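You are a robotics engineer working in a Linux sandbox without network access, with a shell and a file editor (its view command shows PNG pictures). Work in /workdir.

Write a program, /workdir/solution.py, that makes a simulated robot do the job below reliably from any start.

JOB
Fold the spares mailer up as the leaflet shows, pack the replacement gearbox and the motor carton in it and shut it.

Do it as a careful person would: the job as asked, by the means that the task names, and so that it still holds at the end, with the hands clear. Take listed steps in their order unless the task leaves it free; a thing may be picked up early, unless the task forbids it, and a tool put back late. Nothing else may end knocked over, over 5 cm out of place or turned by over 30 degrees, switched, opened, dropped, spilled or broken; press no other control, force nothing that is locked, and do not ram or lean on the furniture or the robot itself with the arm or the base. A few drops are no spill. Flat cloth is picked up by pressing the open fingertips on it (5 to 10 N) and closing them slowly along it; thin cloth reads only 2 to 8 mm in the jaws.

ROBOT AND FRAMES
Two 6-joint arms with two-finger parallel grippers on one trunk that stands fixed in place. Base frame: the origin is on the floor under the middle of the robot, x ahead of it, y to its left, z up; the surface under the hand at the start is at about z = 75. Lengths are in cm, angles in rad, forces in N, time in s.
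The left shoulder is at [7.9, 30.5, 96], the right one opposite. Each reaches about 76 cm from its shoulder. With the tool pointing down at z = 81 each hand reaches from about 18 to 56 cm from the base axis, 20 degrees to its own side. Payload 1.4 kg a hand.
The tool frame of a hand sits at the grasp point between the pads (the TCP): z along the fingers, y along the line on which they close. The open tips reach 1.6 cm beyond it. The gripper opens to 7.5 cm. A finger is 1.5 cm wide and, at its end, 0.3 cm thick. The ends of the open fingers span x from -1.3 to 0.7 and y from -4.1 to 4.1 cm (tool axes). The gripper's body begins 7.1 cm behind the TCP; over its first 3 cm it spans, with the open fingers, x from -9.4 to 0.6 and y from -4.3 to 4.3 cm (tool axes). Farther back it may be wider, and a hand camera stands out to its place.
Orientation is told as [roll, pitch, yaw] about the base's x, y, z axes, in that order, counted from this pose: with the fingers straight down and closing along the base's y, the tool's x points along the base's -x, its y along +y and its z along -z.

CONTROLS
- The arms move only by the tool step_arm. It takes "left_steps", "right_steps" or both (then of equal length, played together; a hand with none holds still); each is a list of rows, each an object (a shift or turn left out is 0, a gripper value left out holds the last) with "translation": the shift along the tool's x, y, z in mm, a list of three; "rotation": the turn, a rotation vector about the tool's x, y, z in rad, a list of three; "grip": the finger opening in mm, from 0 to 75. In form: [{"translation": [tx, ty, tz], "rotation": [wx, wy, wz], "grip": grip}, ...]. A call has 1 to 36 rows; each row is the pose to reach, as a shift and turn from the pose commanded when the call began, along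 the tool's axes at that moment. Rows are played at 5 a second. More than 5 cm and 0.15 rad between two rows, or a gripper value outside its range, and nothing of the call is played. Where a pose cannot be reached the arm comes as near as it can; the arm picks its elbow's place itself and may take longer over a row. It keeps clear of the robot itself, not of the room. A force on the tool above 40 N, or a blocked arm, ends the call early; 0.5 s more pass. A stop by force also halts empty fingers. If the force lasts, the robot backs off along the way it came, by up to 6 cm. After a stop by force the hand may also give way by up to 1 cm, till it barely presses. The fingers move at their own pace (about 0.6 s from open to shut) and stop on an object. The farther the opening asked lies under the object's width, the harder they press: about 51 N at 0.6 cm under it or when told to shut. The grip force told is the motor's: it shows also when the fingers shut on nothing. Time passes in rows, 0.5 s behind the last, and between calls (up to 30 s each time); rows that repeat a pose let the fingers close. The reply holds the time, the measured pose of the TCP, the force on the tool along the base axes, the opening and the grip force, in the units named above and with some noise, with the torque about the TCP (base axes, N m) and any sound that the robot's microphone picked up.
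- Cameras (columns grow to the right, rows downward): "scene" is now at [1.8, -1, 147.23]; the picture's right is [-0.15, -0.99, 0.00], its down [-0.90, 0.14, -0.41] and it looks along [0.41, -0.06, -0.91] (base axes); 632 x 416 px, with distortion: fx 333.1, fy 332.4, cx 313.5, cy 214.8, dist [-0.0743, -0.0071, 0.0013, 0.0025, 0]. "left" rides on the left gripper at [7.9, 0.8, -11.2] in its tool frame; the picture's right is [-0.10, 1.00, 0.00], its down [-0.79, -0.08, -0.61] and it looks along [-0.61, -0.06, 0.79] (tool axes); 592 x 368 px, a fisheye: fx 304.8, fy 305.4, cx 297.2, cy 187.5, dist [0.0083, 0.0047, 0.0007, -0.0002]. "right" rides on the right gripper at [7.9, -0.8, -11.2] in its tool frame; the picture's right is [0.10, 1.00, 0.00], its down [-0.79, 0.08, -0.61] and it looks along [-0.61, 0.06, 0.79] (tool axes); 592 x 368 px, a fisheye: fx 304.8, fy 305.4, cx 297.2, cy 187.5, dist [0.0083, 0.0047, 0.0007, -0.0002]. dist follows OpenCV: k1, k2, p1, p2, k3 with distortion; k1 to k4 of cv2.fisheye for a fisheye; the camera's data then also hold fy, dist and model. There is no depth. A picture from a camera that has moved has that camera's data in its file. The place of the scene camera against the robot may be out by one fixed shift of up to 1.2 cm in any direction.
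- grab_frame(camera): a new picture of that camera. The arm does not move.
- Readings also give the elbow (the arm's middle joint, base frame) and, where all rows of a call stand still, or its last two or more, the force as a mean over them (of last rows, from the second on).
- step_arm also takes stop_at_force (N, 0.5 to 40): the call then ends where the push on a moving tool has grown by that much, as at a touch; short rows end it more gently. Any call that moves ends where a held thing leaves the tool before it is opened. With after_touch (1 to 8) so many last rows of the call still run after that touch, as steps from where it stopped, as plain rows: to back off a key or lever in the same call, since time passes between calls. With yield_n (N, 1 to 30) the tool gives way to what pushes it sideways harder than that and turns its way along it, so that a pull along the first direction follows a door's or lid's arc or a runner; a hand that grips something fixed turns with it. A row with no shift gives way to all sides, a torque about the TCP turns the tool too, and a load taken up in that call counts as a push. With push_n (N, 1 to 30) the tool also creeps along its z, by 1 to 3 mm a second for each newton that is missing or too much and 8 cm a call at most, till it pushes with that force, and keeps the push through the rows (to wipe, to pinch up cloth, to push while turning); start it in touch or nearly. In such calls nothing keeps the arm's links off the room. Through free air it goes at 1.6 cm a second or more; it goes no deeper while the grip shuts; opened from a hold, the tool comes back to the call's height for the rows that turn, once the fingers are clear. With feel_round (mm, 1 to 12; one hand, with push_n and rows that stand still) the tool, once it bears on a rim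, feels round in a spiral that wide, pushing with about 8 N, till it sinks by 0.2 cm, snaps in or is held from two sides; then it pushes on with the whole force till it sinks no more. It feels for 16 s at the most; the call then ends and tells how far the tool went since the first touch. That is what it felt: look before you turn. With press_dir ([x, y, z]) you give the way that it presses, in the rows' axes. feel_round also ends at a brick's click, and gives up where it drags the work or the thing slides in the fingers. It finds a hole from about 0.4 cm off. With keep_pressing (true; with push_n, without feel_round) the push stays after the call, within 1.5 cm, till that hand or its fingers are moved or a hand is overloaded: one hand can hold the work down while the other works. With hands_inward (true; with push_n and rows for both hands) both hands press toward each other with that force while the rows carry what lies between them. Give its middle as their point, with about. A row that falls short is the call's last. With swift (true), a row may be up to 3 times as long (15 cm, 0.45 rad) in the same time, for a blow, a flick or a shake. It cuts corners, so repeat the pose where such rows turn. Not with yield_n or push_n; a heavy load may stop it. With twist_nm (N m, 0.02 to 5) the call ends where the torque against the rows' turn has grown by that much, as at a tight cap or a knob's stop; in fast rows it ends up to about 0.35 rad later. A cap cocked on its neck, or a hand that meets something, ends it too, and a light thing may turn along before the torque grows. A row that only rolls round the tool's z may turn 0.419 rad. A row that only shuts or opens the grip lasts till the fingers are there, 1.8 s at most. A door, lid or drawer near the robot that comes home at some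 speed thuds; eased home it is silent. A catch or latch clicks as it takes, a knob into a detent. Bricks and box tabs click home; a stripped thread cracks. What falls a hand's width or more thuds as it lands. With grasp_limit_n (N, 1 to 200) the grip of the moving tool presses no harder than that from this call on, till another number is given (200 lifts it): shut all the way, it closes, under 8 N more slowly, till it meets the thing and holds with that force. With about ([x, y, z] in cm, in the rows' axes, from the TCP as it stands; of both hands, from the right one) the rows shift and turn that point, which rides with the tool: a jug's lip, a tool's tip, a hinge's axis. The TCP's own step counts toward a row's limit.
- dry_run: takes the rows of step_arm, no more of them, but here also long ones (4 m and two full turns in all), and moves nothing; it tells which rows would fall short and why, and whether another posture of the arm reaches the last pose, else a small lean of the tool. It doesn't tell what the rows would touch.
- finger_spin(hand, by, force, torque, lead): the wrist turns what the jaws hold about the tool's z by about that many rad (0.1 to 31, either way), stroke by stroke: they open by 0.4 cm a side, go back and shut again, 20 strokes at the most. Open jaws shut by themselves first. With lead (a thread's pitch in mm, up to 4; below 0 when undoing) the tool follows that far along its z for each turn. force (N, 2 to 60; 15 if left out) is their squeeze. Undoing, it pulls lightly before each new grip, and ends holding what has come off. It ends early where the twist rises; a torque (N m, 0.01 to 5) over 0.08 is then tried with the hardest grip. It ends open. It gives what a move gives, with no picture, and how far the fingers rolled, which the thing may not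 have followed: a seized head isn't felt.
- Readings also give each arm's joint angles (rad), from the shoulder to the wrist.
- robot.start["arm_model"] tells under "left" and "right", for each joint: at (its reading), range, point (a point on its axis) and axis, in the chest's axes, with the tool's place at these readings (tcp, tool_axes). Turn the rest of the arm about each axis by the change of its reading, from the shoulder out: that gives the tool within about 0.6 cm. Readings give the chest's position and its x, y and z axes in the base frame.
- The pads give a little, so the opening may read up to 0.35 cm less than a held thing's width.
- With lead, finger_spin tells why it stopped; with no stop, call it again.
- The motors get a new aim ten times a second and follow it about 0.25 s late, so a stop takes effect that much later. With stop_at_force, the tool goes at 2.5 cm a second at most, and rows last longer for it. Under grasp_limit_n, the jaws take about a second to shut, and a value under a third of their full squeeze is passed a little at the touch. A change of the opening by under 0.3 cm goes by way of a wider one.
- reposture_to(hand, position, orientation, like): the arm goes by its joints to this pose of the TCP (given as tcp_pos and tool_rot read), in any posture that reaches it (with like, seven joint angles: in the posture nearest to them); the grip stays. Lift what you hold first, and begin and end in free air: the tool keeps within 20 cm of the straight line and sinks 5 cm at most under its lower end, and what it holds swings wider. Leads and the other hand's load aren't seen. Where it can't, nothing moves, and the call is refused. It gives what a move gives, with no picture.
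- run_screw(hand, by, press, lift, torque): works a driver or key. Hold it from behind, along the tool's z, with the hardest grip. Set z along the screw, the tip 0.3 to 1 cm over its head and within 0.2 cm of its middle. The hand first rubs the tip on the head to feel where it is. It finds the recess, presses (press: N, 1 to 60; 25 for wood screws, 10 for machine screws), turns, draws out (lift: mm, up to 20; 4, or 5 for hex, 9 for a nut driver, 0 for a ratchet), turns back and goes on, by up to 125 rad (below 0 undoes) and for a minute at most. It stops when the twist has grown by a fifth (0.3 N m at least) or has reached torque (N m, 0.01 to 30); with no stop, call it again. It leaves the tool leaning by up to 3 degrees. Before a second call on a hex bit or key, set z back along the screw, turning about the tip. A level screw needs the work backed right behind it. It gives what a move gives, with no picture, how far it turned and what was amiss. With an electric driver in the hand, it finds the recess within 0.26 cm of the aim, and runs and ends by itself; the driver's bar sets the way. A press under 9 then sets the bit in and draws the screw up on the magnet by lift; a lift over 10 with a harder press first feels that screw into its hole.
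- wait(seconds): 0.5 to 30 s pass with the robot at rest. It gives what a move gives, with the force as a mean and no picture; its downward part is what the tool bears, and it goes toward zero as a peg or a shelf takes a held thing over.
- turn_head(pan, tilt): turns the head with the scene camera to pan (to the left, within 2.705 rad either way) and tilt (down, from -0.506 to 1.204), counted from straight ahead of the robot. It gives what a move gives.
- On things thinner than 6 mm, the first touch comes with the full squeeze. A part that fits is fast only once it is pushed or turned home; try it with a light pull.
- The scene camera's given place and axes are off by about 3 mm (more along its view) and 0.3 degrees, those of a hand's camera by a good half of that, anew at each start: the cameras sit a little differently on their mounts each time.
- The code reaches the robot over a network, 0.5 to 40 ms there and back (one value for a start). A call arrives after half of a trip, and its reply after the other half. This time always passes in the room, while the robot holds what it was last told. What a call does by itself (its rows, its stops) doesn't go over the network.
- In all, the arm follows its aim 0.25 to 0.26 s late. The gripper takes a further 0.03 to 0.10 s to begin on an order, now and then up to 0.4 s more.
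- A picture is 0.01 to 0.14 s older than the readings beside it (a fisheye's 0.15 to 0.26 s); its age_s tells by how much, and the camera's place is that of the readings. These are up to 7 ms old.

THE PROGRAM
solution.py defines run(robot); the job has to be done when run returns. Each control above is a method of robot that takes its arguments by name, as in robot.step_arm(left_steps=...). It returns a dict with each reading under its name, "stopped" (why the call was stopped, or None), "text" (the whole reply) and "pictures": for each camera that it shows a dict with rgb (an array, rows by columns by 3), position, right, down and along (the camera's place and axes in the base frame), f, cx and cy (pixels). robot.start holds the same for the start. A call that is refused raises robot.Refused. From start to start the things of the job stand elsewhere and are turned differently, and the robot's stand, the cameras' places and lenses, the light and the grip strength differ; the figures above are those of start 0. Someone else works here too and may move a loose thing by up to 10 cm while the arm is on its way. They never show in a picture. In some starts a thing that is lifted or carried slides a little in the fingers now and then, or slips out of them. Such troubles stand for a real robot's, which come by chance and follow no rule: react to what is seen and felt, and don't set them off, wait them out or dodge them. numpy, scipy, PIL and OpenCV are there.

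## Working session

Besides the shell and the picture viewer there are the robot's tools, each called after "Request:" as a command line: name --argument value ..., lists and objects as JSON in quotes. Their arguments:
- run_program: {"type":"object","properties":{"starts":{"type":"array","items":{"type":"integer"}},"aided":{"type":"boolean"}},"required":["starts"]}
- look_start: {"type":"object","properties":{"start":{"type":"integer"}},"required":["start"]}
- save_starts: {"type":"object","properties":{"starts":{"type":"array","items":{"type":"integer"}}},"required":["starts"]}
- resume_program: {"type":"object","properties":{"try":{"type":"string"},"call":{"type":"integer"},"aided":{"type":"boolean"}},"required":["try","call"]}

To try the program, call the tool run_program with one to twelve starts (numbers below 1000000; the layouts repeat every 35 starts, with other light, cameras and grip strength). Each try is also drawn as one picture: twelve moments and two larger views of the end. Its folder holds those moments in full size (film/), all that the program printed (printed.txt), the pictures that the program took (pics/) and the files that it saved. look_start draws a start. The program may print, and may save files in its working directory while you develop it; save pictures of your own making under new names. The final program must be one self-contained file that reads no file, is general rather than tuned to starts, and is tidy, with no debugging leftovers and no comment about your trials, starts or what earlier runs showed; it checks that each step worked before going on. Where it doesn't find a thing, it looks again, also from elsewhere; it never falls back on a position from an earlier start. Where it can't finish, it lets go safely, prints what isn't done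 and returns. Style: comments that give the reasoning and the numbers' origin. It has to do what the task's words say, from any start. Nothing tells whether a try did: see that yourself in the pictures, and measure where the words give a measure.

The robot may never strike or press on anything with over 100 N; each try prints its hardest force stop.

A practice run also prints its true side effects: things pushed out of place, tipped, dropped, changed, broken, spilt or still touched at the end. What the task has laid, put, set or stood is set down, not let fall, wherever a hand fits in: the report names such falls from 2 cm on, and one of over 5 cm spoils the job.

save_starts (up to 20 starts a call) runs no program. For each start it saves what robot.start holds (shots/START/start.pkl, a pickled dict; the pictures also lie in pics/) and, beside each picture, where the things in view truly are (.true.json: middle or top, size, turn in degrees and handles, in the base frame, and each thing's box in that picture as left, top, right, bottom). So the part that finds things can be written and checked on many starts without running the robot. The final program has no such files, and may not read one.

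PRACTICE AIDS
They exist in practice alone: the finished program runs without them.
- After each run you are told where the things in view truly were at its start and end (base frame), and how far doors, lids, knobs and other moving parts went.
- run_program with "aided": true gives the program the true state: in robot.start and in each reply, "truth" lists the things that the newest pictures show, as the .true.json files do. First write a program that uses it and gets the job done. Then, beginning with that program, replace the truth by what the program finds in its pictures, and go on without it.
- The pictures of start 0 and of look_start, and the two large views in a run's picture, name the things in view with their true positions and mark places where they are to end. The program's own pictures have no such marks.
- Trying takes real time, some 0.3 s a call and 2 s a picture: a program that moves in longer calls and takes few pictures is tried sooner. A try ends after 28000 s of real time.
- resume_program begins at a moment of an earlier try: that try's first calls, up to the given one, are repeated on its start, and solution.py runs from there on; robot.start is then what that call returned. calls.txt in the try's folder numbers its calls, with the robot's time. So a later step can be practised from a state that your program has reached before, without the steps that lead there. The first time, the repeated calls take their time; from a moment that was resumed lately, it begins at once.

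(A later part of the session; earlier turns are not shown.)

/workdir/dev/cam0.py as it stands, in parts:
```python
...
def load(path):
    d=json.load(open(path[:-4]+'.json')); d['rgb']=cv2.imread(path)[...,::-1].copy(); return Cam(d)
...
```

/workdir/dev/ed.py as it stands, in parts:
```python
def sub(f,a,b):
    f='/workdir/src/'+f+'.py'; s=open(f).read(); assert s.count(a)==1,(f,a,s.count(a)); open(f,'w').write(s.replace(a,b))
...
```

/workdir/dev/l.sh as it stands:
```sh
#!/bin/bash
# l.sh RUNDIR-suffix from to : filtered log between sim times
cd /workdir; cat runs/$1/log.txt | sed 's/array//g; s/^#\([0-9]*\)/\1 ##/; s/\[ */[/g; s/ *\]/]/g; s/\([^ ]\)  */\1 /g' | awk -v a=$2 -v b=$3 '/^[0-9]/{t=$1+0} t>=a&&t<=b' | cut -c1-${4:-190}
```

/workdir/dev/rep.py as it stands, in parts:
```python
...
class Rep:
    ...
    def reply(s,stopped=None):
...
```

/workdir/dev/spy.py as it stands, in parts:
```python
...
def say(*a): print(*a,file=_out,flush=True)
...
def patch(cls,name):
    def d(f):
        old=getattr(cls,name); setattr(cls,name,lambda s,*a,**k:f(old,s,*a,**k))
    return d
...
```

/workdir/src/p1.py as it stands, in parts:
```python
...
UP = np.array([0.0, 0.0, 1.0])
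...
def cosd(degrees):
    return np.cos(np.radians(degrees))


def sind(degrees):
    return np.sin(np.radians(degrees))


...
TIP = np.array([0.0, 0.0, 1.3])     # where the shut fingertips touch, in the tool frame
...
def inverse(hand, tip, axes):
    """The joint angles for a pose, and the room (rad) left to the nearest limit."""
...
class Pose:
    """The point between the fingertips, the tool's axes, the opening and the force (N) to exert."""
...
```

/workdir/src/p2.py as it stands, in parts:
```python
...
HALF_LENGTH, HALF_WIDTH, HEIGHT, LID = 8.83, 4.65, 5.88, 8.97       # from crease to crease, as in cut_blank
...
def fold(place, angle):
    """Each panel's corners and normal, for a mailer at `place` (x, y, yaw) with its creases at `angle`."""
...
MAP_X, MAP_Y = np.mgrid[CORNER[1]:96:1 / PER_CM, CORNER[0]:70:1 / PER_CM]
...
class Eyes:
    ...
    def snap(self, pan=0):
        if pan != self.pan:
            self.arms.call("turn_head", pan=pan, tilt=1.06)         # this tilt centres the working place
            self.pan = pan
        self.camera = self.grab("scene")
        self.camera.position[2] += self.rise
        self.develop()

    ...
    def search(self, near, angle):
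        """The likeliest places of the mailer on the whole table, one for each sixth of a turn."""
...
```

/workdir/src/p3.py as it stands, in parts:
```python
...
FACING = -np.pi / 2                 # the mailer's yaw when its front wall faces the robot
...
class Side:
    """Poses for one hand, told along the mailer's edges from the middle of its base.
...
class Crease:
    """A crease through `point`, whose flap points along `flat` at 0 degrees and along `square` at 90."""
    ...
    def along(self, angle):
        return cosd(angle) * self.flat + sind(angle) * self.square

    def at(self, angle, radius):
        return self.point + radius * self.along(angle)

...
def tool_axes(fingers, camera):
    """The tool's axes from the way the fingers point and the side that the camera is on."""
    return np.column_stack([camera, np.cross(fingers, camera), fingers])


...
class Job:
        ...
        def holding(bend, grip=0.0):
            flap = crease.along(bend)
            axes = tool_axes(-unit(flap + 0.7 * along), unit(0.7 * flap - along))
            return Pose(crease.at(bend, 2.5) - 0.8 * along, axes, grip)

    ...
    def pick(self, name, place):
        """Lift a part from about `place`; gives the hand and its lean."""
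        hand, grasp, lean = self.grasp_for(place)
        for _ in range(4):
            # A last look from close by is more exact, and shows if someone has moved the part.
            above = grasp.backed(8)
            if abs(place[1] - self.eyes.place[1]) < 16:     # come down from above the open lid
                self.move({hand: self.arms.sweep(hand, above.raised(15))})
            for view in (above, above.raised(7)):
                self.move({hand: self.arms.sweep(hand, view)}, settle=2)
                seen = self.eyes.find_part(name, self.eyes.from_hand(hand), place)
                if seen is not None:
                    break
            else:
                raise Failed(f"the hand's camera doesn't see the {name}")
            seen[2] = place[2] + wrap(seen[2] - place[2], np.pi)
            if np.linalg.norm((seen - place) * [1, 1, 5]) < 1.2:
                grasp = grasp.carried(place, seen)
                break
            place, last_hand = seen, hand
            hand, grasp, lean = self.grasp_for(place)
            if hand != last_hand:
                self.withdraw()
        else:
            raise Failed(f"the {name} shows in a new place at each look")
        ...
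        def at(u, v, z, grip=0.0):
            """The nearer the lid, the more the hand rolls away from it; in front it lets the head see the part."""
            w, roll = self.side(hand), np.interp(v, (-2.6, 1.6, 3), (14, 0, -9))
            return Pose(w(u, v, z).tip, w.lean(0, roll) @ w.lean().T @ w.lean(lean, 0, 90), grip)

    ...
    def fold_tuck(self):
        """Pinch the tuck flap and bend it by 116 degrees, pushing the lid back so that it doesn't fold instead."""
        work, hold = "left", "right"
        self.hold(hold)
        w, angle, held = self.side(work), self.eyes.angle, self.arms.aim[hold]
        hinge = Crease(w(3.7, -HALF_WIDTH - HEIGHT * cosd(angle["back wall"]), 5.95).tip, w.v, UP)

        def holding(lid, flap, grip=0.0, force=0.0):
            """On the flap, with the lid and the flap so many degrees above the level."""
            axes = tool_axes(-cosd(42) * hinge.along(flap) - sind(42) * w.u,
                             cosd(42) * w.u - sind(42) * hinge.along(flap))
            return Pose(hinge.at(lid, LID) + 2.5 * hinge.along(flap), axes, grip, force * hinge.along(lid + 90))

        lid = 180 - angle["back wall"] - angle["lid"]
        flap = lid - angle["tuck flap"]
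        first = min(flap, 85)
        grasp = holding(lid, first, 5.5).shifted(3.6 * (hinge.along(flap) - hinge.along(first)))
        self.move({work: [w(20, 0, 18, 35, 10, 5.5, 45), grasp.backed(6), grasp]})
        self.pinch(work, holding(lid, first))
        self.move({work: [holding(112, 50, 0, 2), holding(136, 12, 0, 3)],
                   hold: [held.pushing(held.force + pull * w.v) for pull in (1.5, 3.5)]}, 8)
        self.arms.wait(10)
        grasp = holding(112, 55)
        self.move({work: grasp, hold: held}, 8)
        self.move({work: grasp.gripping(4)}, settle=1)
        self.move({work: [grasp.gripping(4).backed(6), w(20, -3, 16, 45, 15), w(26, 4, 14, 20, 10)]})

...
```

```bash
cd /workdir; dev/l.sh 060_start94 268 286 220; ls dev; cat dev/mk3.sh; sed -n 1,60p src/p2.py
```

```text
271 hold+11: R[6.8 5.2 8.9]F[0 0 -1]w3.50 | 
272 hold+12: R[3.5 5. 4.]F[-1 0 -1]w3.50 | 
273 hold+13: R[3.4 4.9 4.1]F[-1 0 -2]w0.26 | M[41.9, -0.2, 75.2] -90.0 t0
273 look call 176 pic 46 cost 4 at [42.7 1.1] 269 err [0.8 1.3] -0.8 lfe:0(-11)
275 hold+20: R[3.6 5.4 3.7]F[0 0 -12]w0.26 | 
277 ears+3: L[16.9 -7. 2.2]F[-1 -1 -1]w0.00 | 
   ! 277.8 call 179 ['stopped in row 3 (right hand): the force on the tool passed its limit at 40 N (the readings are from after the stop); the commanded pose is now the measured one']
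282 _play+27: L[12.3 -5.3 1.7]F[-1 1 0]w0.00 R[3.6 5.3 3.8]F[0 0 -12]w0.26 | B=77 lbe=13
282 ears+10: L[12.3 -5.3 1.7]F[-1 1 0]w0.00 | 
283 crank+19: L[12.1 -4.4 1.8]F[-3 0 -2]w0.00 | B=82 lbe=23
284 crank+19: L[11.4 -3.4 1.7]F[-2 0 -1]w0.00 | lbe=39
284 crank+19: L[10.6 -2.6 1.6]F[-1 1 0]w0.00 | lbe=58
286 crank+19: L[9.3 -1.8 1.9]F[-2 0 -1]w0.00 | lbe=86
286 crank+19: L[7.6 -2.1 2.3]F[-3 -1 -1]w0.00 | B=77 lbe=117
cal24.py
cam0.py
e1.py
e10.py
e11.py
e12.py
e13.py
e14.py
e15.py
e16.py
e17.py
e18.py
e19.py
e2.py
e20.py
e21.py
e22.py
e23.py
e3.py
e4.py
e5.py
e6.py
e7.py
e8.py
e9.py
ed.py
f.sh
fault.py
fault2.py
fit0.py
h.py
l.sh
last.sh
lib0.py
mk.sh
mk2.sh
mk3.sh
mont.py
off.py
real.py
rep.py
s.sh
spy.py
st.py
te.py
track.py
#!/bin/bash
cd /workdir; cat src/p1.py src/p2.py src/p3.py dev/spy.py "$@" > solution.py; python3 -m py_compile solution.py; date


# ---------------------------------------------------------------------------------- the mailer

CARD = 0.25                         # the card's thickness, as the jaws read it
HALF_LENGTH, HALF_WIDTH, HEIGHT, LID = 8.83, 4.65, 5.88, 8.97       # from crease to crease, as in cut_blank


def mirrored(half):
    return half + [(-x, y) for x, y in reversed(half)]


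def cut_blank():
    """Each panel's parent, a point of its crease, the way it points from there, and its outline.

    Measured on hand camera pictures of the flat blank: x runs along the base, y toward the lid.
    """
    ear = np.array([(8.49, 4.95), (12.2, 5.05), (12.65, 5.4), (12.65, 8.7), (10.3, 10.22), (8.49, 10.3)])
    panels = {
        "base": (None, (0, 0), (1, 0), mirrored([(8.83, -4.65), (8.83, 4.65)])),
        "front wall": ("base", (0, -4.65), (0, -1),
                       mirrored([(8.49, -4.65), (8.49, -10.5), (1.1, -10.5), (0.5, -9.5)])),
        "back wall": ("base", (0, 4.65), (0, 1), mirrored([(8.49, 4.65), (8.49, 10.53)])),
        "lid": ("back wall", (0, 10.53), (0, 1), mirrored([(7.7, 10.53), (7.7, 19.5)])),
        "tuck flap": ("lid", (0, 19.5), (0, 1),
                      mirrored([(7.25, 19.5), (7.25, 22.65), (7.08, 23.5), (6.6, 24.2), (5.9, 24.68), (5.05, 24.85)]))}
    on_each_side = {
        "front ear": ("front wall", 8.49, ear * [1, -1]),
        "back ear": ("back wall", 8.49, ear),
        "wing": ("lid", 7.7, [(7.7, 10.85), (8.7, 10.9), (10.2, 11.7), (11.5, 12.9), (12.65, 14.6),
                              (12.65, 17.1), (7.7, 18.9)]),
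        "outer wall": ("base", 8.83, [(8.83, -4.75), (14.72, -4.75), (14.72, 4.75), (8.83, 4.75)]),
        "wall top": ("outer wall", 14.72, [(14.72, -4.4), (15.41, -4.37), (15.41, 4.37), (14.72, 4.4)]),
        "inner wall": ("wall top", 15.41, [(15.41, -4.37), (21.05, -4.1), (21.05, -1), (21.35, -0.9),
                                           (21.35, 0.9), (21.05, 1), (21.05, 4.1), (15.41, 4.37)])}
    for side in HANDS:              # left and right as the robot sees them when the front wall faces it
        s = -SIGN[side]
        for name, (parent, crease, outline) in on_each_side.items():
            parent = parent if parent in panels else f"{side} {parent}"
            panels[f"{side} {name}"] = (parent, (s * crease, 0), (s, 0), np.array(outline) * [s, 1])
    return {name: (parent, *(np.insert(np.array(v, float), 2, 0, -1) for v in rest))
            for name, (parent, *rest) in panels.items()}


PANELS = cut_blank()


def fold(place, angle):
    """Each panel's corners and normal, for a mailer at `place` (x, y, yaw) with its creases at `angle`."""
    frames, panels = {None: (about_z(place[2]), np.array([place[0], place[1], TABLE + CARD / 2]))}, {}
    for name, (parent, point, way, outline) in PANELS.items():
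        axes, origin = frames[parent]
        bent = axes @ turn(np.radians(angle.get(name, 0)) * np.array([way[1], -way[0], 0]))
        frames[name] = bent, origin + (axes - bent) @ point
        panels[name] = outline @ bent.T + frames[name][1], bent[:, 2]
    return panels


def rim_of_blank():
    """Points 4 mm apart on the flat blank's rim, and the rim's outward normals there."""
```

```bash
cd /workdir; cat dev/spy.py | cut -c1-220; cat dev/mk2.sh; cat dev/rep.py | cut -c1-200 | head -40
```

```text
# ================= DEV =================
import pickle, traceback, sys
np.set_printoptions(precision=1,suppress=True,linewidth=250)
SH={'front wall':'F','back wall':'B','lid':'LID','tuck flap':'T','left front ear':'lfe','right front ear':'rfe','left back ear':'lbe','right back ear':'rbe','left outer wall':'lo','right outer wall':'ro','left wall top':
_T={}; _REC=[]; J=None
def tru(r):
    t=r.get('truth',[]); t=t['things'] if isinstance(t,dict) else t
    _T.update({x['name'].replace('lid wing','wing'):x for x in t}); return _T
def true_state():
    m=_T.get('spares mailer')
    if not m: return None,None
    return np.array([*m['centre'][:2],np.radians(m['yaw'])]),{k:_T.get('spares mailer '+k,{}).get('now',0) for k in PANELS}
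_last={}
def tline(full=False):
    m=_T.get('spares mailer')
    if not m: return ''
    an=true_state()[1]; o=[]
    key=np.array([*m['centre'],m['yaw']/5,m['tilt']/3])
    if full or np.abs(key-_last.get('M',0)).max()>.35: _last['M']=key; o.append(f"M{m['centre']} {m['yaw']} t{m['tilt']}")
    for k,v in an.items():
        if (full and abs(v)>=1.5) or abs(v-_last.get(k,0))>=2: _last[k]=v; o.append(f"{SH[k]}={v:.0f}")
    return ' '.join(o)
_out=open('log.txt','w')
def say(*a): print(*a,file=_out,flush=True)
def extra(r): return [l for l in r['text'].split('\n') if not l.startswith(('t:','left_','right_','left j','right j','chest','head','stops so'))]
def note(n,hands=HANDS):
    r=J.arms.reply; o=''
    for h in hands:
        s=Side(h,J.eyes.place if J.eyes.place is not None else (40,0,0)); A=np.array([s.u,s.v,UP]); o+=f" {h[0].upper()}{A@(J.arms.pose(h).tip-s.origin)}F{np.int32(np.round(A@J.arms.exerted(h)))}w{J.arms.width(h):.2f}"
    say(f"{r['t']:.0f} {n}:{o} |",tline())
def where(d=2):
    f=sys._getframe(d); return f"{f.f_code.co_name}+{f.f_lineno-f.f_code.co_firstlineno}"
class Spy:
    def __init__(s,r): s.r=r; s.start=r.start; s.Refused=r.Refused; tru(r.start); s.n=0; s.parts={}; s.scenes=0; s.pics=0
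    def __getattr__(s,n):
        def f(**k):
            s.n+=1
            try: r=getattr(s.r,n)(**k)
            except s.Refused as e: say('   ! REFUSED',n,str(e)[:200]); raise
            tru(r); s.scenes+=k.get('camera')=='scene'; s.pics+=n=='grab_frame'
            if n in ('step_arm','reposture_to','wait') and extra(r): say('   !',r['t'],f'call {s.n}',extra(r))
            for p in ('replacement gearbox','motor carton'):
                if p in _T:
                    key=np.array([*_T[p]['centre'],_T[p]['yaw']/10,_T[p]['tilt']/10])
                    if n=='grab_frame' and np.abs(key-s.parts.get(p,0)).max()>.5: s.parts[p]=key; say('   @',p,_T[p]['centre'],_T[p]['yaw'],_T[p]['tilt'],inbox(p))
            return r
        return f
def inbox(p):
    m=true_state()[0]
    if m is None or p not in _T: return ''
    d=about_z(-m[2])@(np.array(_T[p]['centre'])-[*m[:2],TABLE]); return f"box({-d[0]:.1f},{-d[1]:.1f},{d[2]:.1f})" if np.abs(d[:2]).max()<9 else ''
def snapshot():
    A,E=J.arms,J.eyes; pk=lambda d:{h:(p.tip,p.axes,p.grip,p.force) for h,p in d.items()}
    return dict(n=A.robot.n,scenes=A.robot.scenes,reply={k:v for k,v in A.reply.items() if k not in('pictures','truth')},sent=pk(A.sent),aim=pk(A.aim),mean=dict(A.error.mean),place=E.place.copy(),angle=dict(E.angle),rise
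def patch(cls,name):
    def d(f):
        old=getattr(cls,name); setattr(cls,name,lambda s,*a,**k:f(old,s,*a,**k))
    return d
@patch(Eyes,'fit')
def _(old,s,*a,**k):
    r=old(s,*a,**k); s.cost=min(getattr(s,'cost',1e9),r[0]); return r
@patch(Eyes,'look')
def _(old,s,*a,**k):
    before=s.place.copy(),dict(s.angle); s.cost=1e9
    try: return old(s,*a,**k)
    finally:
        p,an=true_state(); t=''
        if p is not None: d=s.place-p; d[2]=wrap(d[2]); t=f'err {d[:2]} {np.degrees(d[2]):.1f}'
        say(f"{s.arms.reply['t']:.0f} look call {s.arms.robot.n} pic {s.arms.robot.pics} cost {s.cost:.0f} at {s.place[:2]} {np.degrees(s.place[2]):.0f} {t} "+' '.join(f"{SH[k]}:{v:.0f}"+(f"({an[k]:.0f})" if an and abs(a
        _REC.append(dict(snapshot(),before=before,args=(a,k))); pickle.dump(_REC,open('rec.pkl','wb'))
@patch(Eyes,'find_part')
def _(old,s,name,*a,**k):
    r=old(s,name,*a,**k); p=_T.get(name if name!='gearbox' else 'replacement gearbox')
    say(f"   find {name} {'hand' if a else 'head'} pic {s.arms.robot.pics}",None if r is None else r*[1,1,57.3],p and (p['centre'],p['yaw'])); return r
@patch(Eyes,'find_in_box')
def _(old,s,name,*a,**k):
    r=old(s,name,*a,**k); say(f"   offset {name} pic {s.arms.robot.pics}",None if r is None else '%.1f,%.1f'%tuple(r),inbox(name if name!='gearbox' else 'replacement gearbox')); return r
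for _n in ('lid_height','find_rack'):
    @patch(Eyes,_n)
    def _(old,s,*a,_n=_n,**k):
        r=old(s,*a,**k); say('  ',_n,r and np.round(r,1)); return r
@patch(Calibration,'learn')
def _(old,s,*a,**k):
    r=old(s,*a,**k)
    if not r: say('   ! view not learnt',a[0])
    return r
@patch(Arms,'move')
def _(old,s,paths,*a,**k):
    w=where(3)
    if w.startswith(('carry','pinch','park','put_down')): w=where(4)+'>'+w.split('+')[0]
    try: return old(s,paths,*a,**k)
    finally: note(w,list(paths))
@patch(Failed,'__init__')
def _(old,s,*a):
    old(s,*a); say('   ! FAILED',where(3),*a)
@patch(Job,'__init__')
def _(old,s,*a):
    global J
    J=s; old(s,*a)
@patch(Job,'insist')
def _(old,s,step,hoped):
    f=getattr(step,'func',step); say(f"#{s.arms.reply['t']:.0f} call {s.arms.robot.n} {f.__name__}{getattr(step,'args','')}",tline(True)); return old(s,step,hoped)
_run=run
def run(robot):
    try: _run(Spy(robot))
    except Exception as e: say(traceback.format_exc()[-900:]); print('CRASH',repr(e))
    say(f"#{J.arms.reply['t']:.0f} end",tline(True))
#!/bin/bash
cd /workdir; cat src/p1.py src/p3.py dev/te.py dev/cal24.py dev/real.py "$@" > solution.py; python3 -m py_compile solution.py; date
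"""Local MuJoCo replica with the robot's API (dev only)."""
import numpy as np, mujoco, cv2, copy
from scipy.spatial import ConvexHull
from scipy.spatial.transform import Rotation as Rot
import sys; sys.path.insert(0,'/workdir/dev')
from lib0 import fk, ik, rpy_of, LO, HI, Rz, R0
TH=0.25
def mir(P,sx,sy=1): return [(sx*x,sy*y) for x,y in P]
def rect(x0,x1,y0,y1): return [(x0,y0),(x1,y0),(x1,y1),(x0,y1)]
EAR=[(8.49,4.95),(12.2,5.05),(12.65,5.4),(12.65,8.7),(10.3,10.25),(8.49,10.3)]
WING=[(7.7,10.85),(8.7,10.9),(10.2,11.7),(11.5,12.9),(12.65,14.6),(12.65,17.1),(7.7,18.9)]
TUCK=[(7.25,19.5),(7.25,22.65),(7.08,23.5),(6.6,24.2),(5.9,24.68),(5.05,24.85)]
# name,parent,pivot,axis,crease length,polys
PAN=[('front wall','base',(0,-4.65),(-1,0),17,[rect(-8.49,8.49,-9.4,-4.65),rect(1.1,8.49,-10.5,-9.4),rect(-8.49,-1.1,-10.5,-9.4)]),
 ('back wall','base',(0,4.65),(1,0),17,[rect(-8.49,8.49,4.65,10.53)]),
 ('lid','back wall',(0,10.53),(1,0),15.4,[rect(-7.7,7.7,10.53,19.5)]),
 ('tuck flap','lid',(0,19.5),(1,0),14.5,[TUCK+mir(TUCK,-1)])]
for s,n in ((1,'right'),(-1,'left')):
    a=(0,-s)
    PAN+=[(n+' front ear','front wall',(8.49*s,-7),a,5.35,[mir(EAR,s,-1)]),(n+' back ear','back wall',(8.49*s,7),a,5.35,[mir(EAR,s)]),
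      (n+' lid wing','lid',(7.7*s,15),a,8,[mir(WING,s)]),(n+' outer wall','base',(8.83*s,0),a,9.3,[mir(rect(8.83,14.72,-4.75,4.75),s)]),
      (n+' wall top',n+' outer wall',(14.72*s,0),a,8.8,[mir(rect(14.72,15.41,-4.4,4.4),s)]),
      (n+' inner wall',n+' wall top',(15.41*s,0),a,8.8,[mir([(15.41,-4.35),(21.05,-4.1),(21.05,4.1),(15.41,4.35)],s)])]
def box(x0,x1,y0,y1,z0,z1): return [(x,y,z) for x in (x0,x1) for y in (y0,y1) for z in (z0,z1)]
def cyl(a,b,r):
    a=np.array(a,float);b=np.array(b,float);d=(b-a)/np.linalg.norm(b-a);u=np.cross(d,[.3,.5,.81]);u/=np.linalg.norm(u);v=np.cross(d,u)
    return [c+r*(u*np.cos(t)+v*np.sin(t)) for c in (a,b) for t in np.arange(10)*np.pi/5]
class Refused(Exception): pass
class Rep:
    Refused=Refused
    def __init__(s,pose=(38,0,-90),mu=(0.6,0.45,0.5),My=1.35,edge=20,items=((45,30,0),(45,-30,0)),seed=0,err=0,var=0,lim={},soft=(0.004,0.95,0.99)):
        s.geo=[]; meshes=[]; s.rng=np.random.default_rng(seed)
        def G(V,kind,col,mass=None):
            n=f'g{len(s.geo)}'; V=np.array(V,float); s.geo.append([n,V,col])
            meshes.append(f'<mesh name="{n}" vertex="{" ".join(f"{v:.5f}" for v in V.ravel()/100)}"/>')
            at={'card':f'contype="1" conaffinity="15" friction="{mu[2]}"','left':f'contype="2" conaffinity="13" priority="2" condim="4" friction="{mu[0]} 0.002"','right':f'contype="4" conaffinity="11"
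            return f'<geom name="{n}" type="mesh" mesh="{n}" {at} '+(f'mass="{mass}"' if mass else 'density="180"')+'/>'
        f=lambda v:' '.join(f'{x/100:.5f}' for x in v)
        def slab(P,o,col): return G([(x-o[0],y-o[1],z) for x,y in P for z in (-TH/2,TH/2)],'card',col)
        def kids(par,o):
```

```bash
cd /workdir; grep -n "return dict(n=" dev/spy.py | cut -c200-; sed -n 60,330p src/p2.py
```

```text
angle=dict(E.angle),rise=E.rise,backdrop=np.packbits(E.backdrop),true=true_state(),contrast=E.contrast,holder=J.holder,rack=A.rack,parts={p:_T.get(p) for p in ('replacement gearbox','motor carton')})
    """Points 4 mm apart on the flat blank's rim, and the rim's outward normals there."""
    outlines = [outline for *_, outline in PANELS.values()]

    def on_card(point):
        return any(cv2.pointPolygonTest(np.float32(o[:, :2]), tuple(point[:2]), True) > -0.3 for o in outlines)

    rim = []
    for outline in outlines:
        for a, b in zip(outline, np.roll(outline, 1, 0)):
            count, normal = int(np.linalg.norm(b - a) / 0.4), np.cross(unit(b - a), UP)
            points = [a + (b - a) * (k + 0.5) / count for k in range(count)]
            rim += [(point, n) for point in points for n in (normal, -normal) if not on_card(point + 0.8 * n)]
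    return np.array(rim).transpose(1, 0, 2)


RIM, RIM_NORMALS = rim_of_blank()
PARTS = {"gearbox": (11.4, 2.6, 2.1), "motor carton": (5.2, 2.8, 2.0)}      # length, width, height


def footprint(name, place):
    corners = np.array([(1, 1, 0), (1, -1, 0), (-1, -1, 0), (-1, 1, 0)]) * PARTS[name] / 2
    return corners @ about_z(place[2]).T + [place[0], place[1], TABLE]


# ------------------------------------------------------------------------------------- seeing

PER_CM = 4                          # pixels of the map, about what the head camera resolves
CORNER = np.array([-66.0, 0.0])     # y and x of the map's first pixel: y runs along rows, x down columns
MAP_X, MAP_Y = np.mgrid[CORNER[1]:96:1 / PER_CM, CORNER[0]:70:1 / PER_CM]
PANS = (0, 0.45, -0.45)             # the head's turns that between them show the whole table
MISFIT = 60                         # cm2 of card where none should be, or the reverse: a panel's worth


def on_map(points):
    return (np.asarray(points)[..., 1::-1] - CORNER) * PER_CM


def paint(polygons, shape=MAP_X.shape, fine=1):
    """How much of each pixel the polygons (in pixels) cover, drawn `fine` times finer."""
    canvas = np.zeros((shape[0] * fine, shape[1] * fine), np.uint8)
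    for polygon in polygons:
        cv2.fillPoly(canvas, [np.int32(np.round(16 * ((polygon + 0.5) * fine - 0.5)))], 255, shift=4)
    return cv2.resize(canvas, shape[::-1], interpolation=cv2.INTER_AREA) / np.float32(255)


def blur(image, sigma):
    return cv2.GaussianBlur(np.float32(image), (0, 0), sigma)


def distance_from(mask):
    """Each map pixel's distance in cm from the nearest pixel of the mask."""
    return cv2.distanceTransform(np.uint8(~mask), cv2.DIST_L2, 5) / PER_CM


def likeness(image, region, shapes, masks, faint=0.01):
    """The correlation of each shape, over its mask, with the image round each pixel of the region.

    It is lessened where the image varies by little more than `faint`.
    """
    patches = np.lib.stride_tricks.sliding_window_view(np.pad(image, shapes.shape[1] // 2), shapes.shape[1:])
    patches, masks = patches[region].reshape(-1, shapes[0].size), np.float32(masks).reshape(len(shapes), -1)
    shapes = np.array([blur(shape, 1).ravel() for shape in shapes])
    shapes = unit(masks * (shapes - ((shapes * masks).sum(1) / masks.sum(1))[:, None]))
    spread = (patches ** 2 + faint ** 2) @ masks.T - (patches @ masks.T) ** 2 / masks.sum(1)
    return patches @ shapes.T / np.sqrt(spread)


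def hue_of(rgb):
    return np.log((rgb[..., 0] + 4) / (rgb[..., 2] + 4))


def two_hues(pixels):
    """The hues of the grey table and of the brown card, from pixels that show both."""
    lit = hue_of(pixels[pixels[..., 0] > 0.55 * np.percentile(pixels[..., 0], 90)])
    table, card = np.percentile(lit, [20, 95])
    for _ in range(5):
        split = (table + card) / 2
        table, card = np.median(lit[lit <= split]), np.median(lit[lit >= split])
    return table, max(card, table + 0.2)


class Camera:
    """A picture and the place it was taken from."""

    def __init__(self, picture):
        self.rgb, self.position = np.float32(picture["rgb"]), np.array(picture["position"], float)
        self.axes = turn(turn_of(np.column_stack([picture[axis] for axis in ("right", "down", "along")])))
        self.lens = picture

    def pixels(self, points, shift=np.zeros(6)):
        """Where points appear when the camera is moved and turned by `shift`."""
        x, y, z = np.moveaxis((points - self.position - shift[:3]) @ turn(shift[3:]) @ self.axes, -1, 0)
        k = self.lens["dist"]
        if self.lens["model"] == "fisheye":
            radius = np.hypot(x, y) + 1e-9
            angle = np.arctan2(radius, z)
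            gain = angle * np.polyval([*k[::-1], 1], np.minimum(angle, 1.5) ** 2) / radius
            u, v = x * gain, y * gain
        else:
            x, y = x / np.maximum(z, 1e-3), y / np.maximum(z, 1e-3)
            r2 = np.minimum(x * x + y * y, 2.0)
            gain = np.polyval([k[4], k[1], k[0], 1], r2)
            u = x * gain + 2 * k[2] * x * y + k[3] * (r2 + 2 * x * x)
            v = y * gain + 2 * k[3] * x * y + k[2] * (r2 + 2 * y * y)
        return np.stack([u * self.lens["f"] + self.lens["cx"], v * self.lens["fy"] + self.lens["cy"]], -1)

    def colours(self, x, y, height, place=(0, 0, 0)):
        """The picture's colours at a grid of points, told from a place (x, y, yaw) on the table."""
        points = np.stack(np.broadcast_arrays(x, y, height), -1) @ about_z(place[2]).T + [*place[:2], TABLE]
        return cv2.remap(self.rgb, np.float32(self.pixels(points)), None, cv2.INTER_LINEAR)

    def overhead(self, height=0.0):
        """The picture as a map of the plane at `height` over the table."""
        return self.colours(MAP_X, MAP_Y, height)

    def cast(self, points, height=0.0):
        """Where points show on that map."""
        rays = points - self.position
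        return on_map(self.position + rays * (TABLE + height - self.position[2]) / np.minimum(rays[..., 2:], -5))


class Calibration:
    """How each hand's true pose differs from its readings, learnt from its camera's views of the blank.

    The difference is taken as a sum of small causes, each scaled to its usual size: zero errors
    of the joints, the mounts of the gripper and of the shoulder, and sag under the links' weight.
    """
    CAUSES = 21

    def __init__(self):
        self.mean = {hand: np.zeros(self.CAUSES) for hand in HANDS}
        self.spread = {hand: np.eye(self.CAUSES) for hand in HANDS}

    @staticmethod
    def effects(hand, q, point=None):
        """How each cause shifts (cm) and turns (rad) a point of the hand, the fingertips if none is given."""
        tip, axes, places, spins = forward(hand, q)
        point = tip if point is None else point

        def turning(about, through):
            return np.radians(np.vstack([np.cross(about, point - through).T, about.T]))

        # The links' weights (N) and middles, and from them the torque (N m) on each joint.
        weights = np.array([14.4, 9.6, 4.6, 3.9, 6.9])
        middles = np.vstack([(places[1:5] + places[2:6]) / 2, tip + axes @ [-4.4, 0, -10.3]])
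        load = [weights[j - 1:] @ np.cross(UP, middles[j - 1:] - places[j]) @ spins[j] / 100 for j in range(1, 5)]
        joints, still = turning(spins, places), np.zeros((3, 3))
        return np.hstack([1.5 * joints, 0.15 * np.vstack([axes, still]), 0.3 * turning(axes.T, tip),
                          np.vstack([np.eye(3), still]), turning(np.eye(3)[:2], places[0]),
                          joints[:, 1:5] * (np.array(load) - [7, 5, 0.5, 0]) * [0.1, 0.1, 0.5, 0.5]])

    def __call__(self, hand, q):
        return self.effects(hand, q) @ self.mean[hand]

    def correct(self, hand, q, camera):
        shift = self.effects(hand, q, camera.position) @ self.mean[hand]
        camera.position, camera.axes = camera.position + shift[:3], turn(shift[3:]) @ camera.axes

    def learn(self, hand, q, camera, place, scatter):
        """Take in one view of the flat blank at `place`; tells whether its rim was found."""
        effects, spread = self.effects(hand, q, camera.position), self.spread[hand]
        self.correct(hand, q, camera)
        # What the causes leave unexplained in a single view: about 1 mm and 0.2 degrees.
        doubt = effects @ spread @ effects.T + (scatter * np.diag([0.08] * 3 + [0.0035] * 3)) ** 2
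        shift, noise, found = self.fit_rim(camera, place, 4 * doubt)
        surprise = shift @ np.linalg.solve(doubt + noise, shift)
        if found < 70 or surprise > 60:             # under 28 cm of rim, or ten times the surprise to expect
            return False
        gain = spread @ effects.T @ np.linalg.inv(doubt + noise)
        self.mean[hand] = self.mean[hand] + gain @ shift
        self.spread[hand] = spread - gain @ effects @ spread
        return True

    @staticmethod
    def fit_rim(camera, place, doubt):
        """The camera's shift that lays the rim on the card's edges, its covariance, and how many points fit."""
        rgb = blur(camera.rgb, 0.8)
        light = rgb.sum(-1) / np.percentile(rgb.sum(-1), 90)
        hues = two_hues(rgb)
        brown = (hue_of(rgb) - hues[0]) / (hues[1] - hues[0])
        card = np.float32(brown * light / np.median(light[brown > min(0.6, np.percentile(brown, 99))]))
        square = np.ones((9, 9), np.uint8)
        fingers = cv2.dilate(cv2.erode(np.uint8(light < 0.42), square), square, iterations=2)
        points = RIM @ about_z(place[2]).T + [place[0], place[1], TABLE + CARD]
        outward = RIM_NORMALS @ about_z(place[2]).T
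        shift, prior = np.zeros(6), np.linalg.inv(doubt)
        for reach in (60, 45, 30, 20, 12, 8, 5, 4, 4):      # pixels; 6 degrees are 32 of them
            seen = camera.pixels(points, shift)
            normal = unit(camera.pixels(points + 0.05 * np.cross(UP, outward), shift) - seen) @ [[0, 1], [-1, 0]]
            steps = np.arange(-reach - 1.5, reach + 1.6, 0.5)
            line = np.float32(seen[:, None] + steps[:, None] * normal[:, None])
            value = cv2.remap(card, line, None, cv2.INTER_LINEAR)
            hidden = cv2.remap(fingers, line, None, cv2.INTER_NEAREST, borderValue=1) > 0
            drop = np.where(hidden[:, :-6] | hidden[:, 6:], 0, value[:, :-6] - value[:, 6:]).clip(1e-3)
            steps = steps[3:-3]
            nearest = steps[(drop.clip(0, 0.8) * (1 - 0.4 * abs(steps) / reach)).argmax(1)]
            drop *= abs(steps - nearest[:, None]) <= 3
            edge = seen + normal * ((drop ** 4) @ steps / (drop ** 4).sum(1))[:, None]
            clear, scatter = drop.max(1) > 0.3, max(0.7, reach / 5)
            for _ in range(3):
                misses = np.array([((camera.pixels(points, shift + 1e-4 * step) - edge) * normal).sum(1)
                                   for step in np.eye(7, 6, -1)])
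                slopes = (misses[1:] - misses[0]) / 1e-4
                weight = clear / (scatter ** 2 + misses[0] ** 2) / 4        # neighbours err alike
                knowledge = slopes * weight @ slopes.T + prior
                shift = shift - np.linalg.solve(knowledge, slopes * weight @ misses[0] + prior @ shift)
        return shift, np.linalg.inv(knowledge), np.sum(clear & (abs(misses[0]) < 1))


class Eyes:
    """Follows the mailer with the head camera: its `place` and each crease's `angle` in degrees."""

    def __init__(self, arms):
        self.arms, self.place, self.angle = arms, None, dict.fromkeys(PANELS, 0.0)
        self.pan = self.contrast = None
        self.rise = 0.0                                 # how much higher the camera is than it says
        self.edge = 0.0                                 # the x of the table's front edge
        self.backdrop = np.zeros(MAP_X.shape, bool)     # other brown things, such as the leaflet's drawings

    def grab(self, camera):
        return Camera(self.arms.robot.grab_frame(camera=camera)["pictures"][camera])

    def from_hand(self, hand):
        camera = self.grab(hand)
        self.arms.error.correct(hand, self.arms.joints(hand), camera)
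        return camera

    def snap(self, pan=0):
        if pan != self.pan:
            self.arms.call("turn_head", pan=pan, tilt=1.06)         # this tilt centres the working place
            self.pan = pan
        self.camera = self.grab("scene")
        self.camera.position[2] += self.rise
        self.develop()

    def develop(self):
        """Sort the map's pixels into card, not card, and those that tell nothing."""
        self.rgb = blur(self.camera.overhead(), 0.6)
        middle = (abs(MAP_X - 42) < 18) & (abs(MAP_Y) < 35)
        self.light = self.rgb[..., 1] / np.percentile(self.rgb[middle, 1], 80)
        hue, (table, card) = hue_of(self.rgb), two_hues(self.rgb[middle])
        self.contrast = self.contrast or card - table       # learnt once, while the blank is flat and well lit
        brown = (hue - np.median(hue[middle & (self.light > 0.6) & (hue < table + self.contrast / 2)])) / self.contrast
        self.card = np.clip(1.6 * brown - 0.3, 0, 1)
        self.hidden = self.robot_mask() | (MAP_X < PLATE[0] + 2)
        covered = self.hidden | (distance_from((self.light < 0.3) & (brown < 0.4)) < 0.6)
        _, patch, sizes, _ = cv2.connectedComponentsWithStats(np.uint8(~covered & (self.card < 0.5)))
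        covered |= sizes[patch, cv2.CC_STAT_AREA] < 25 * PER_CM ** 2         # such as the carton in the box
        self.telling = np.where(self.card > 0.5, ~self.backdrop & (MAP_X > PLATE[0]), ~covered)

    def robot_mask(self):
        """The map's pixels that the arms may hide, from hulls a little wider than their parts."""
        cube = np.array(list(np.ndindex(2, 2, 2))) * 2 - 1
        ball = np.vstack([unit(cube), np.eye(3), -np.eye(3)])
        parts = []
        for hand in HANDS:
            tip, _, places, spins = forward(hand, self.arms.joints(hand))
            pose = self.arms.pose(hand)
            jaw = pose.grip / 2

            def on_tool(*points):
                return [pose.tip + pose.axes @ (np.array([x, s * y, z]) - TIP) for x, y, z in points for s in (1, -1)]

            joints = places + pose.tip - tip
            parts += [(joints[1:3], 8), (joints[2:4], 7), (joints[3:5], 5.5),
                      ([joints[4] + WRIST_MOTOR * SIGN[hand] * spins[4]], 6),
                      (on_tool(WRIST_IN_TOOL, (-4.4, 0, -10)), 5),
                      (on_tool((0.7, jaw, 1.3), (-0.4, jaw, 1.3), (0.7, jaw + 2.3, -6), (-7.5, jaw + 2.3, -5.2)), 1),
                      (on_tool((0.6, 4.9, -7), (-9.4, 4.9, -7), (0.6, 4.9, -10), (-9.4, 4.9, -10)), 1.2),
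                      (on_tool((0, 0.5, -9.5), (8.3, 0.8, -12)), 2), (on_tool((8.3, 0.8, -12)), 3.2)]
        return paint([cv2.convexHull(np.float32(self.camera.cast(np.vstack([p + radius * ball for p in points]))))
```

```bash
cd /workdir; cat dev/off.py | cut -c1-260; cat dev/ed.py; grep -l "resume\|RESUME" dev/* tmp/*.py 2>/dev/null
```

```text
"""offline: eyes on saved pictures"""
import sys,time,pickle
_g={}; exec(open('/workdir/dev/cam0.py').read(),_g); shot,flat_pose=_g['shot'],_g['flat_pose']
for f in ('p1','p2','p3'): exec(open(f'/workdir/src/{f}.py').read())
np.set_printoptions(precision=2,suppress=True,linewidth=200)
def note(*a): pass
class Fake:
    def __init__(s,d): s.start=d
    def grab_frame(s,camera): return s.start
def eyes_of(d): return Eyes(Arms(Fake(d),Calibration()))
def show(E,crop=None):
    im=np.uint8(E.rgb[...,::-1].clip(0,255)).copy(); im[~E.telling]=im[~E.telling]*.6+[60,0,60]; im=cv2.resize(im,None,fx=2,fy=2)
    for p in E.outline(E.place,E.angle)[1::2]: cv2.polylines(im,[np.int32((p*2+.5)*16)],True,(0,255,0),1,cv2.LINE_AA,4)
    if crop: c=np.int32(on_map(E.place)*2); im=np.pad(im,((300,300),(300,300),(0,0)))[c[1]+300-crop+60:c[1]+300+crop+60,c[0]+300-crop:c[0]+300+crop]
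    return im[::-1,::-1].copy()
def sheet(O,n,sc=1):
    O=O+[0*O[0]]*(-len(O)%n); cv2.imwrite('/workdir/tmp/m.png',cv2.resize(np.vstack([np.hstack(O[i:i+n]) for i in range(0,len(O),n)]),None,fx=sc,fy=sc,interpolation=cv2.INTER_AREA))
import glob,json
def pic(path):
    d=json.load(open(path[:-4]+'.json')); d['rgb']=cv2.imread(path)[...,::-1].copy(); return d
def recs(run):
    """yield (record, Eyes as before the look)"""
    con=None
    for e in pickle.load(open(run+'/rec.pkl','rb')):
        d=dict(e['reply'],pictures={'scene':pic(sorted(f for f in glob.glob(run+'/pics/*_scene.png') if '/000_' not in f)[e.get('scenes',2)-1])}); E=eyes_of(d); E.arms.error.mean=e['mean']; E.pan=0; E.rise=e['rise']
        E.backdrop=np.unpackbits(e['backdrop'])[:MAP_X.size].reshape(MAP_X.shape)>0; E.place,E.angle=e['before']
        con=e.get('contrast',con)
        if con is None: E.snap(); con=E.contrast
        E.contrast=con; yield e,E

_M=np.array([[.10,1,0],[-.79,.08,-.61],[-.61,.06,.79]]).T; _M={'right':turn(turn_of(_M)),'left':turn(turn_of(_M*[[-1,1,1],[1,-1,-1],[1,1,1]]))}
def pics(run): return sorted((f for f in glob.glob(run+'/pics/*.png') if '/000_' not in f),key=lambda f:int(f.split('/')[-1].split('_')[0]))
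def handcam(f,mean):
    h=f[:-4].split('_')[-1]; C=Calibration(); C.mean=mean; c=Camera(pic(f)); ax=c.axes@_M[h].T; tip=c.position+ax@(TIP-[7.9,.8*SIGN[h],-11.2]); C.correct(h,inverse(h,tip,ax)[0],c); return c
def sub(f,a,b):
    f='/workdir/src/'+f+'.py'; s=open(f).read(); assert s.count(a)==1,(f,a,s.count(a)); open(f,'w').write(s.replace(a,b))
def cut(f,a,z,b):
    """replace from the start of a up to (not including) z"""
    f='/workdir/src/'+f+'.py'; s=open(f).read(); assert s.count(a)==1,(f,a,s.count(a)); i=s.index(a); j=s.index(z,i+1); open(f,'w').write(s[:i]+b+s[j:])
```

```bash
cd /workdir; cat > dev/mkres.py <<'E'
"""mkres.py STAGE_FUNC_NAME 'first stage text' 'last stage text' run1 run2 ... : resume build"""
import sys,pickle,re,base64,zlib
fn,first,last=sys.argv[1:4]; S={}
for r in sys.argv[4:]:
    n=int(re.search(r'^#\d+ call (\d+) '+re.escape(fn),open(f'runs/{r}/log.txt').read(),re.M)[1])
    e=[e for e in pickle.load(open(f'runs/{r}/rec.pkl','rb')) if e['n']<=n][-1]; print(r,'call',e['n'],n); S[e['reply']['t']]=e
src=''.join(open(f).read() for f in ('src/p1.py','src/p2.py','src/p3.py','dev/spy.py'))
src+=f'''
import base64,zlib
_S=pickle.loads(zlib.decompress(base64.b64decode({base64.b64encode(zlib.compress(pickle.dumps(S)))!r})))
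@patch(Job,'stages')
def _(old,s):
    A,E=s.arms,s.eyes; e=_S[min(_S,key=lambda t:abs(t-A.reply['t']))]; say('resume',e['reply']['t'],A.reply['t'])
    A.sent={{h:Pose(*p) for h,p in e['sent'].items()}}; A.aim={{h:Pose(*p) for h,p in e['aim'].items()}}; A.error.mean=e['mean']; A.rack=e['rack']
    E.place,E.angle,E.rise,E.contrast,E.pan=e['place'],e['angle'],e['rise'],e['contrast'],0; s.holder=e['holder']
    E.backdrop=np.unpackbits(e['backdrop'])[:MAP_X.size].reshape(MAP_X.shape)>0; E.snap()
    L=list(old(s)); N=[x[0] for x in L]; return iter(L[N.index({first!r}):N.index({last!r})+1])
'''
open('solution.py','w').write(src)
E
python3 - <<'E'
exec(open('dev/ed.py').read())
sub('p3','''        for _ in range(4):
            # A last look from close by is more exact, and shows if someone has moved the part.
''','''        for slack in (1.2, 2, 2, 2):    # the wrist's play alone can put 1.5 cm between two looks
            # A last look from close by is more exact, and shows if someone has moved the part.
''')
sub('p3','* [1, 1, 5]) < 1.2:','* [1, 1, 5]) < slack:')
E
cat > tmp/t_tuck.py <<'E'
exec(open('/workdir/dev/off.py').read())
place=np.array([41.5,0,FACING]); w=Side('left',place); h=Side('right',place)
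held=h(3.5,HALF_WIDTH+.25,3.8,34,3,0,90)
def hull(p):
    P=[(x,y,z) for x in np.linspace(-9.4,.6,11) for y in np.linspace(-4.3,4.3,9) for z in (-7.1,-8.6,-10.1)]
    return p.tip+(np.array(P)-TIP)@p.axes.T
for u,lean,r,lid,flap in ((3.7,42,2.5,136,12),(3.7,42,2.5,103,6),(3.7,42,2.5,115,11),(3.3,36,2.5,115,13),(3.3,36,2.5,122,20),(3,38,2.5,115,13),(2.7,42,2.5,115,13),(2.7,42,2.5,122,20),(2.7,42,2.5,128,26)):
    hinge=Crease(w(u,-HALF_WIDTH-HEIGHT*cosd(80),5.95).tip,w.v,UP)
    ax=tool_axes(-cosd(lean)*hinge.along(flap)-sind(lean)*w.u,cosd(lean)*w.u-sind(lean)*hinge.along(flap))
    p=Pose(hinge.at(lid,LID)+r*hinge.along(flap),ax)
    wing=fold(place,{'back wall':80,'lid':100-lid,'left wing':95})['left wing'][0]
    print(u,lean,lid,flap,'room %.2f'%inverse('left',p.tip,p.axes)[1],'gap %.1f'%np.linalg.norm(hull(p)[:,None]-hull(held),axis=2).min(),'wing corners in tool',(wing[4:6]-p.tip)@p.axes+TIP)
E
python3 tmp/t_tuck.py | tr -d '\n' | sed 's/]]/]]\n/g'
```

```text
3.7 42 136 12 room 0.20 gap 2.8 wing corners in tool [[-0.24 -1.34 -4.3 ] [ 0.7   0.73 -3.26]]
3.7 42 103 6 room -0.01 gap 2.7 wing corners in tool [[ 0.65 -4.3  -3.31] [ 0.86 -1.82 -3.08]]
3.7 42 115 11 room 0.17 gap 2.7 wing corners in tool [[ 0.33 -3.6  -3.66] [ 0.74 -1.17 -3.21]]
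3.3 36 115 13 room 0.28 gap 1.1 wing corners in tool [[ 1.25 -3.8  -3.73] [ 1.56 -1.36 -3.31]]
3.3 36 122 20 room 0.52 gap 1.2 wing corners in tool [[ 1.25 -3.8  -3.73] [ 1.56 -1.35 -3.31]]
3 38 115 13 room 0.27 gap 1.2 wing corners in tool [[ 1.31 -3.8  -3.96] [ 1.63 -1.36 -3.55]]
2.7 42 115 13 room 0.25 gap 1.8 wing corners in tool [[ 1.16 -3.8  -4.23] [ 1.51 -1.36 -3.85]]
2.7 42 122 20 room 0.48 gap 1.8 wing corners in tool [[ 1.17 -3.8  -4.23] [ 1.51 -1.35 -3.85]]
2.7 42 128 26 room 0.66 gap 1.8 wing corners in tool [[ 1.17 -3.8  -4.23] [ 1.52 -1.35 -3.84]]
```

```bash
cd /workdir; python3 - <<'E'
exec(open('dev/ed.py').read())
sub('p3','''        """Pinch the tuck flap and bend it by 116 degrees, pushing the lid back so that it doesn't fold instead."""
''','''        """Pinch the tuck flap and bend it, pushing the lid back so that it doesn't fold instead.

        At a bend of about 100 degrees the finger meets the wing, and any more would force that open.
        """
''')
sub('p3','[holding(112, 50, 0, 2), holding(136, 12, 0, 3)]','[holding(110, 50, 0, 2), holding(117, 13, 0, 3)]')
E
python3 dev/mkres.py fold_tuck "fold the tuck flap" "shut the lid" 060_start89 060_start87 055_start23; sed -n 300,308p runs/060_start89/calls.txt | cut -c1-120
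```

```text
060_start89 call 304 304
060_start87 call 316 316
055_start23 call 348 348
300 503.9 s grab_frame
301 504.1 s grab_frame
302 504.4 s grab_frame
303 504.6 s grab_frame
304 505.2 s grab_frame
305 510.0 s step_arm
306 511.1 s step_arm
307 512.4 s step_arm
308 512.4 s grab_frame
```

Request:
resume_program --try "060_start89" --call 304 --aided true

```text
start 89: the program ran to its end; ended at 825 s after 111 calls; force stops 1, the hardest at 40 N; side effects: none; picture: runs/061_start89/film.png
truly, at the start (base frame, cm): spares mailer middle [46.6, -19.8, 75.1], turned 24.0 degrees; replacement gearbox middle [41.3, 16.0, 76.0], turned -11.0 degrees; spares mailer inside top [46.5, -19.4, 75.3], turned 24.0 degrees; motor carton middle [48.6, -37.1, 76.0], turned -33.0 degrees; spares mailer left wall top middle [32.9, -26.0, 75.1], turned to -0.0 degrees (shut 90.0, open 0.0); spares mailer left inner wall middle [30.0, -27.3, 75.1], turned to -0.0 degrees (shut 90.0, open 0.0); spares mailer left outer wall middle [35.9, -24.6, 75.1], turned to -0.0 degrees (shut 90.0, open 0.0); spares mailer left front ear middle [40.1, -30.9, 75.1], turned to -0.0 degrees (shut 90.0, open 0.0); spares mailer left lid wing middle [31.5, -10.1, 75.1], turned to 0.0 degrees (shut 90.0, open 0.0); spares mailer tuck flap middle [37.5, 0.4, 75.1], turned to -0.0 degrees (shut 90.0, open 0.0); spares mailer left back ear middle [34.0, -17.3, 75.1], turned to 0.0 degrees (shut 90.0, open 0.0); spares mailer lid middle [40.4, -6.0, 75.1], turned to -0.0 degrees (shut 90.0, open 0.0); spares mailer front wall middle [49.7, -26.7, 75.1], turned to 0.0 degrees (shut 90.0, open 0.0); spares mailer back wall middle [43.5, -12.8, 75.1], turned to -0.0 degrees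 (shut 90.0, open 0.0); spares mailer right lid wing middle [49.4, -2.0, 75.1], turned to 0.0 degrees (shut 90.0, open 0.0); spares mailer right front ear middle [59.3, -22.2, 75.1], turned to -0.0 degrees (shut 90.0, open 0.0)
truly, at the end (base frame, cm): spares mailer middle [41.3, -4.3, 75.1], turned -166.0 degrees; replacement gearbox middle [42.6, -7.0, 76.3], turned -164.0 degrees; spares mailer inside top [41.4, -4.6, 75.3], turned -166.0 degrees; motor carton middle [41.0, -3.1, 76.3], turned 13.0 degrees; spares mailer right wall top middle [33.0, -6.4, 81.1], turned to 79.4 degrees (shut 90.0, open 0.0); spares mailer right back ear middle [33.7, -8.9, 77.9], turned to 89.4 degrees (shut 90.0, open 0.0); spares mailer right lid wing middle [33.9, -6.3, 78.7], turned to 90.9 degrees (shut 90.0, open 0.0); spares mailer right outer wall middle [32.7, -6.4, 78.1], turned to 89.6 degrees (shut 90.0, open 0.0); spares mailer right inner wall middle [33.4, -6.3, 78.3], turned to 99.8 degrees (shut 90.0, open 0.0); spares mailer back wall middle [42.4, -8.7, 78.1], turned to 91.3 degrees (shut 90.0, open 0.0); spares mailer lid middle [41.3, -4.3, 80.8], turned to 91.7 degrees (shut 90.0, open 0.0)
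truly, parts that move: spares mailer left wall top turns from 90 (shut) to 0 (open) degrees: -0 at the start, -0 to 94.5 on the way, 80.6 at the end; spares mailer left inner wall turns from 90 (shut) to 0 (open) degrees: -0 at the start, -0 to 112.5 on the way, 98.6 at the end; spares mailer left outer wall turns from 90 (shut) to 0 (open) degrees: -0 at the start, -0 to 90.4 on the way, 89.6 at the end; spares mailer left front ear turns from 90 (shut) to 0 (open) degrees: -0 at the start, -20.8 to 145.7 on the way, 89.4 at the end; spares mailer left lid wing turns from 90 (shut) to 0 (open) degrees: 0 at the start, 0 to 164.3 on the way, 94.7 at the end; spares mailer tuck flap turns from 90 (shut) to 0 (open) degrees: -0 at the start, -0.6 to 112.3 on the way, 87.9 at the end; spares mailer left back ear turns from 90 (shut) to 0 (open) degrees: 0 at the start, -16.3 to 143.8 on the way, 89.4 at the end; spares mailer lid turns from 90 (shut) to 0 (open) degrees: -0 at the start, -12.4 to 102.8 on the way, 91.7 at the end
Could not shut the lid: the lid stands 1.1 cm open.
Not done either: nothing else
```

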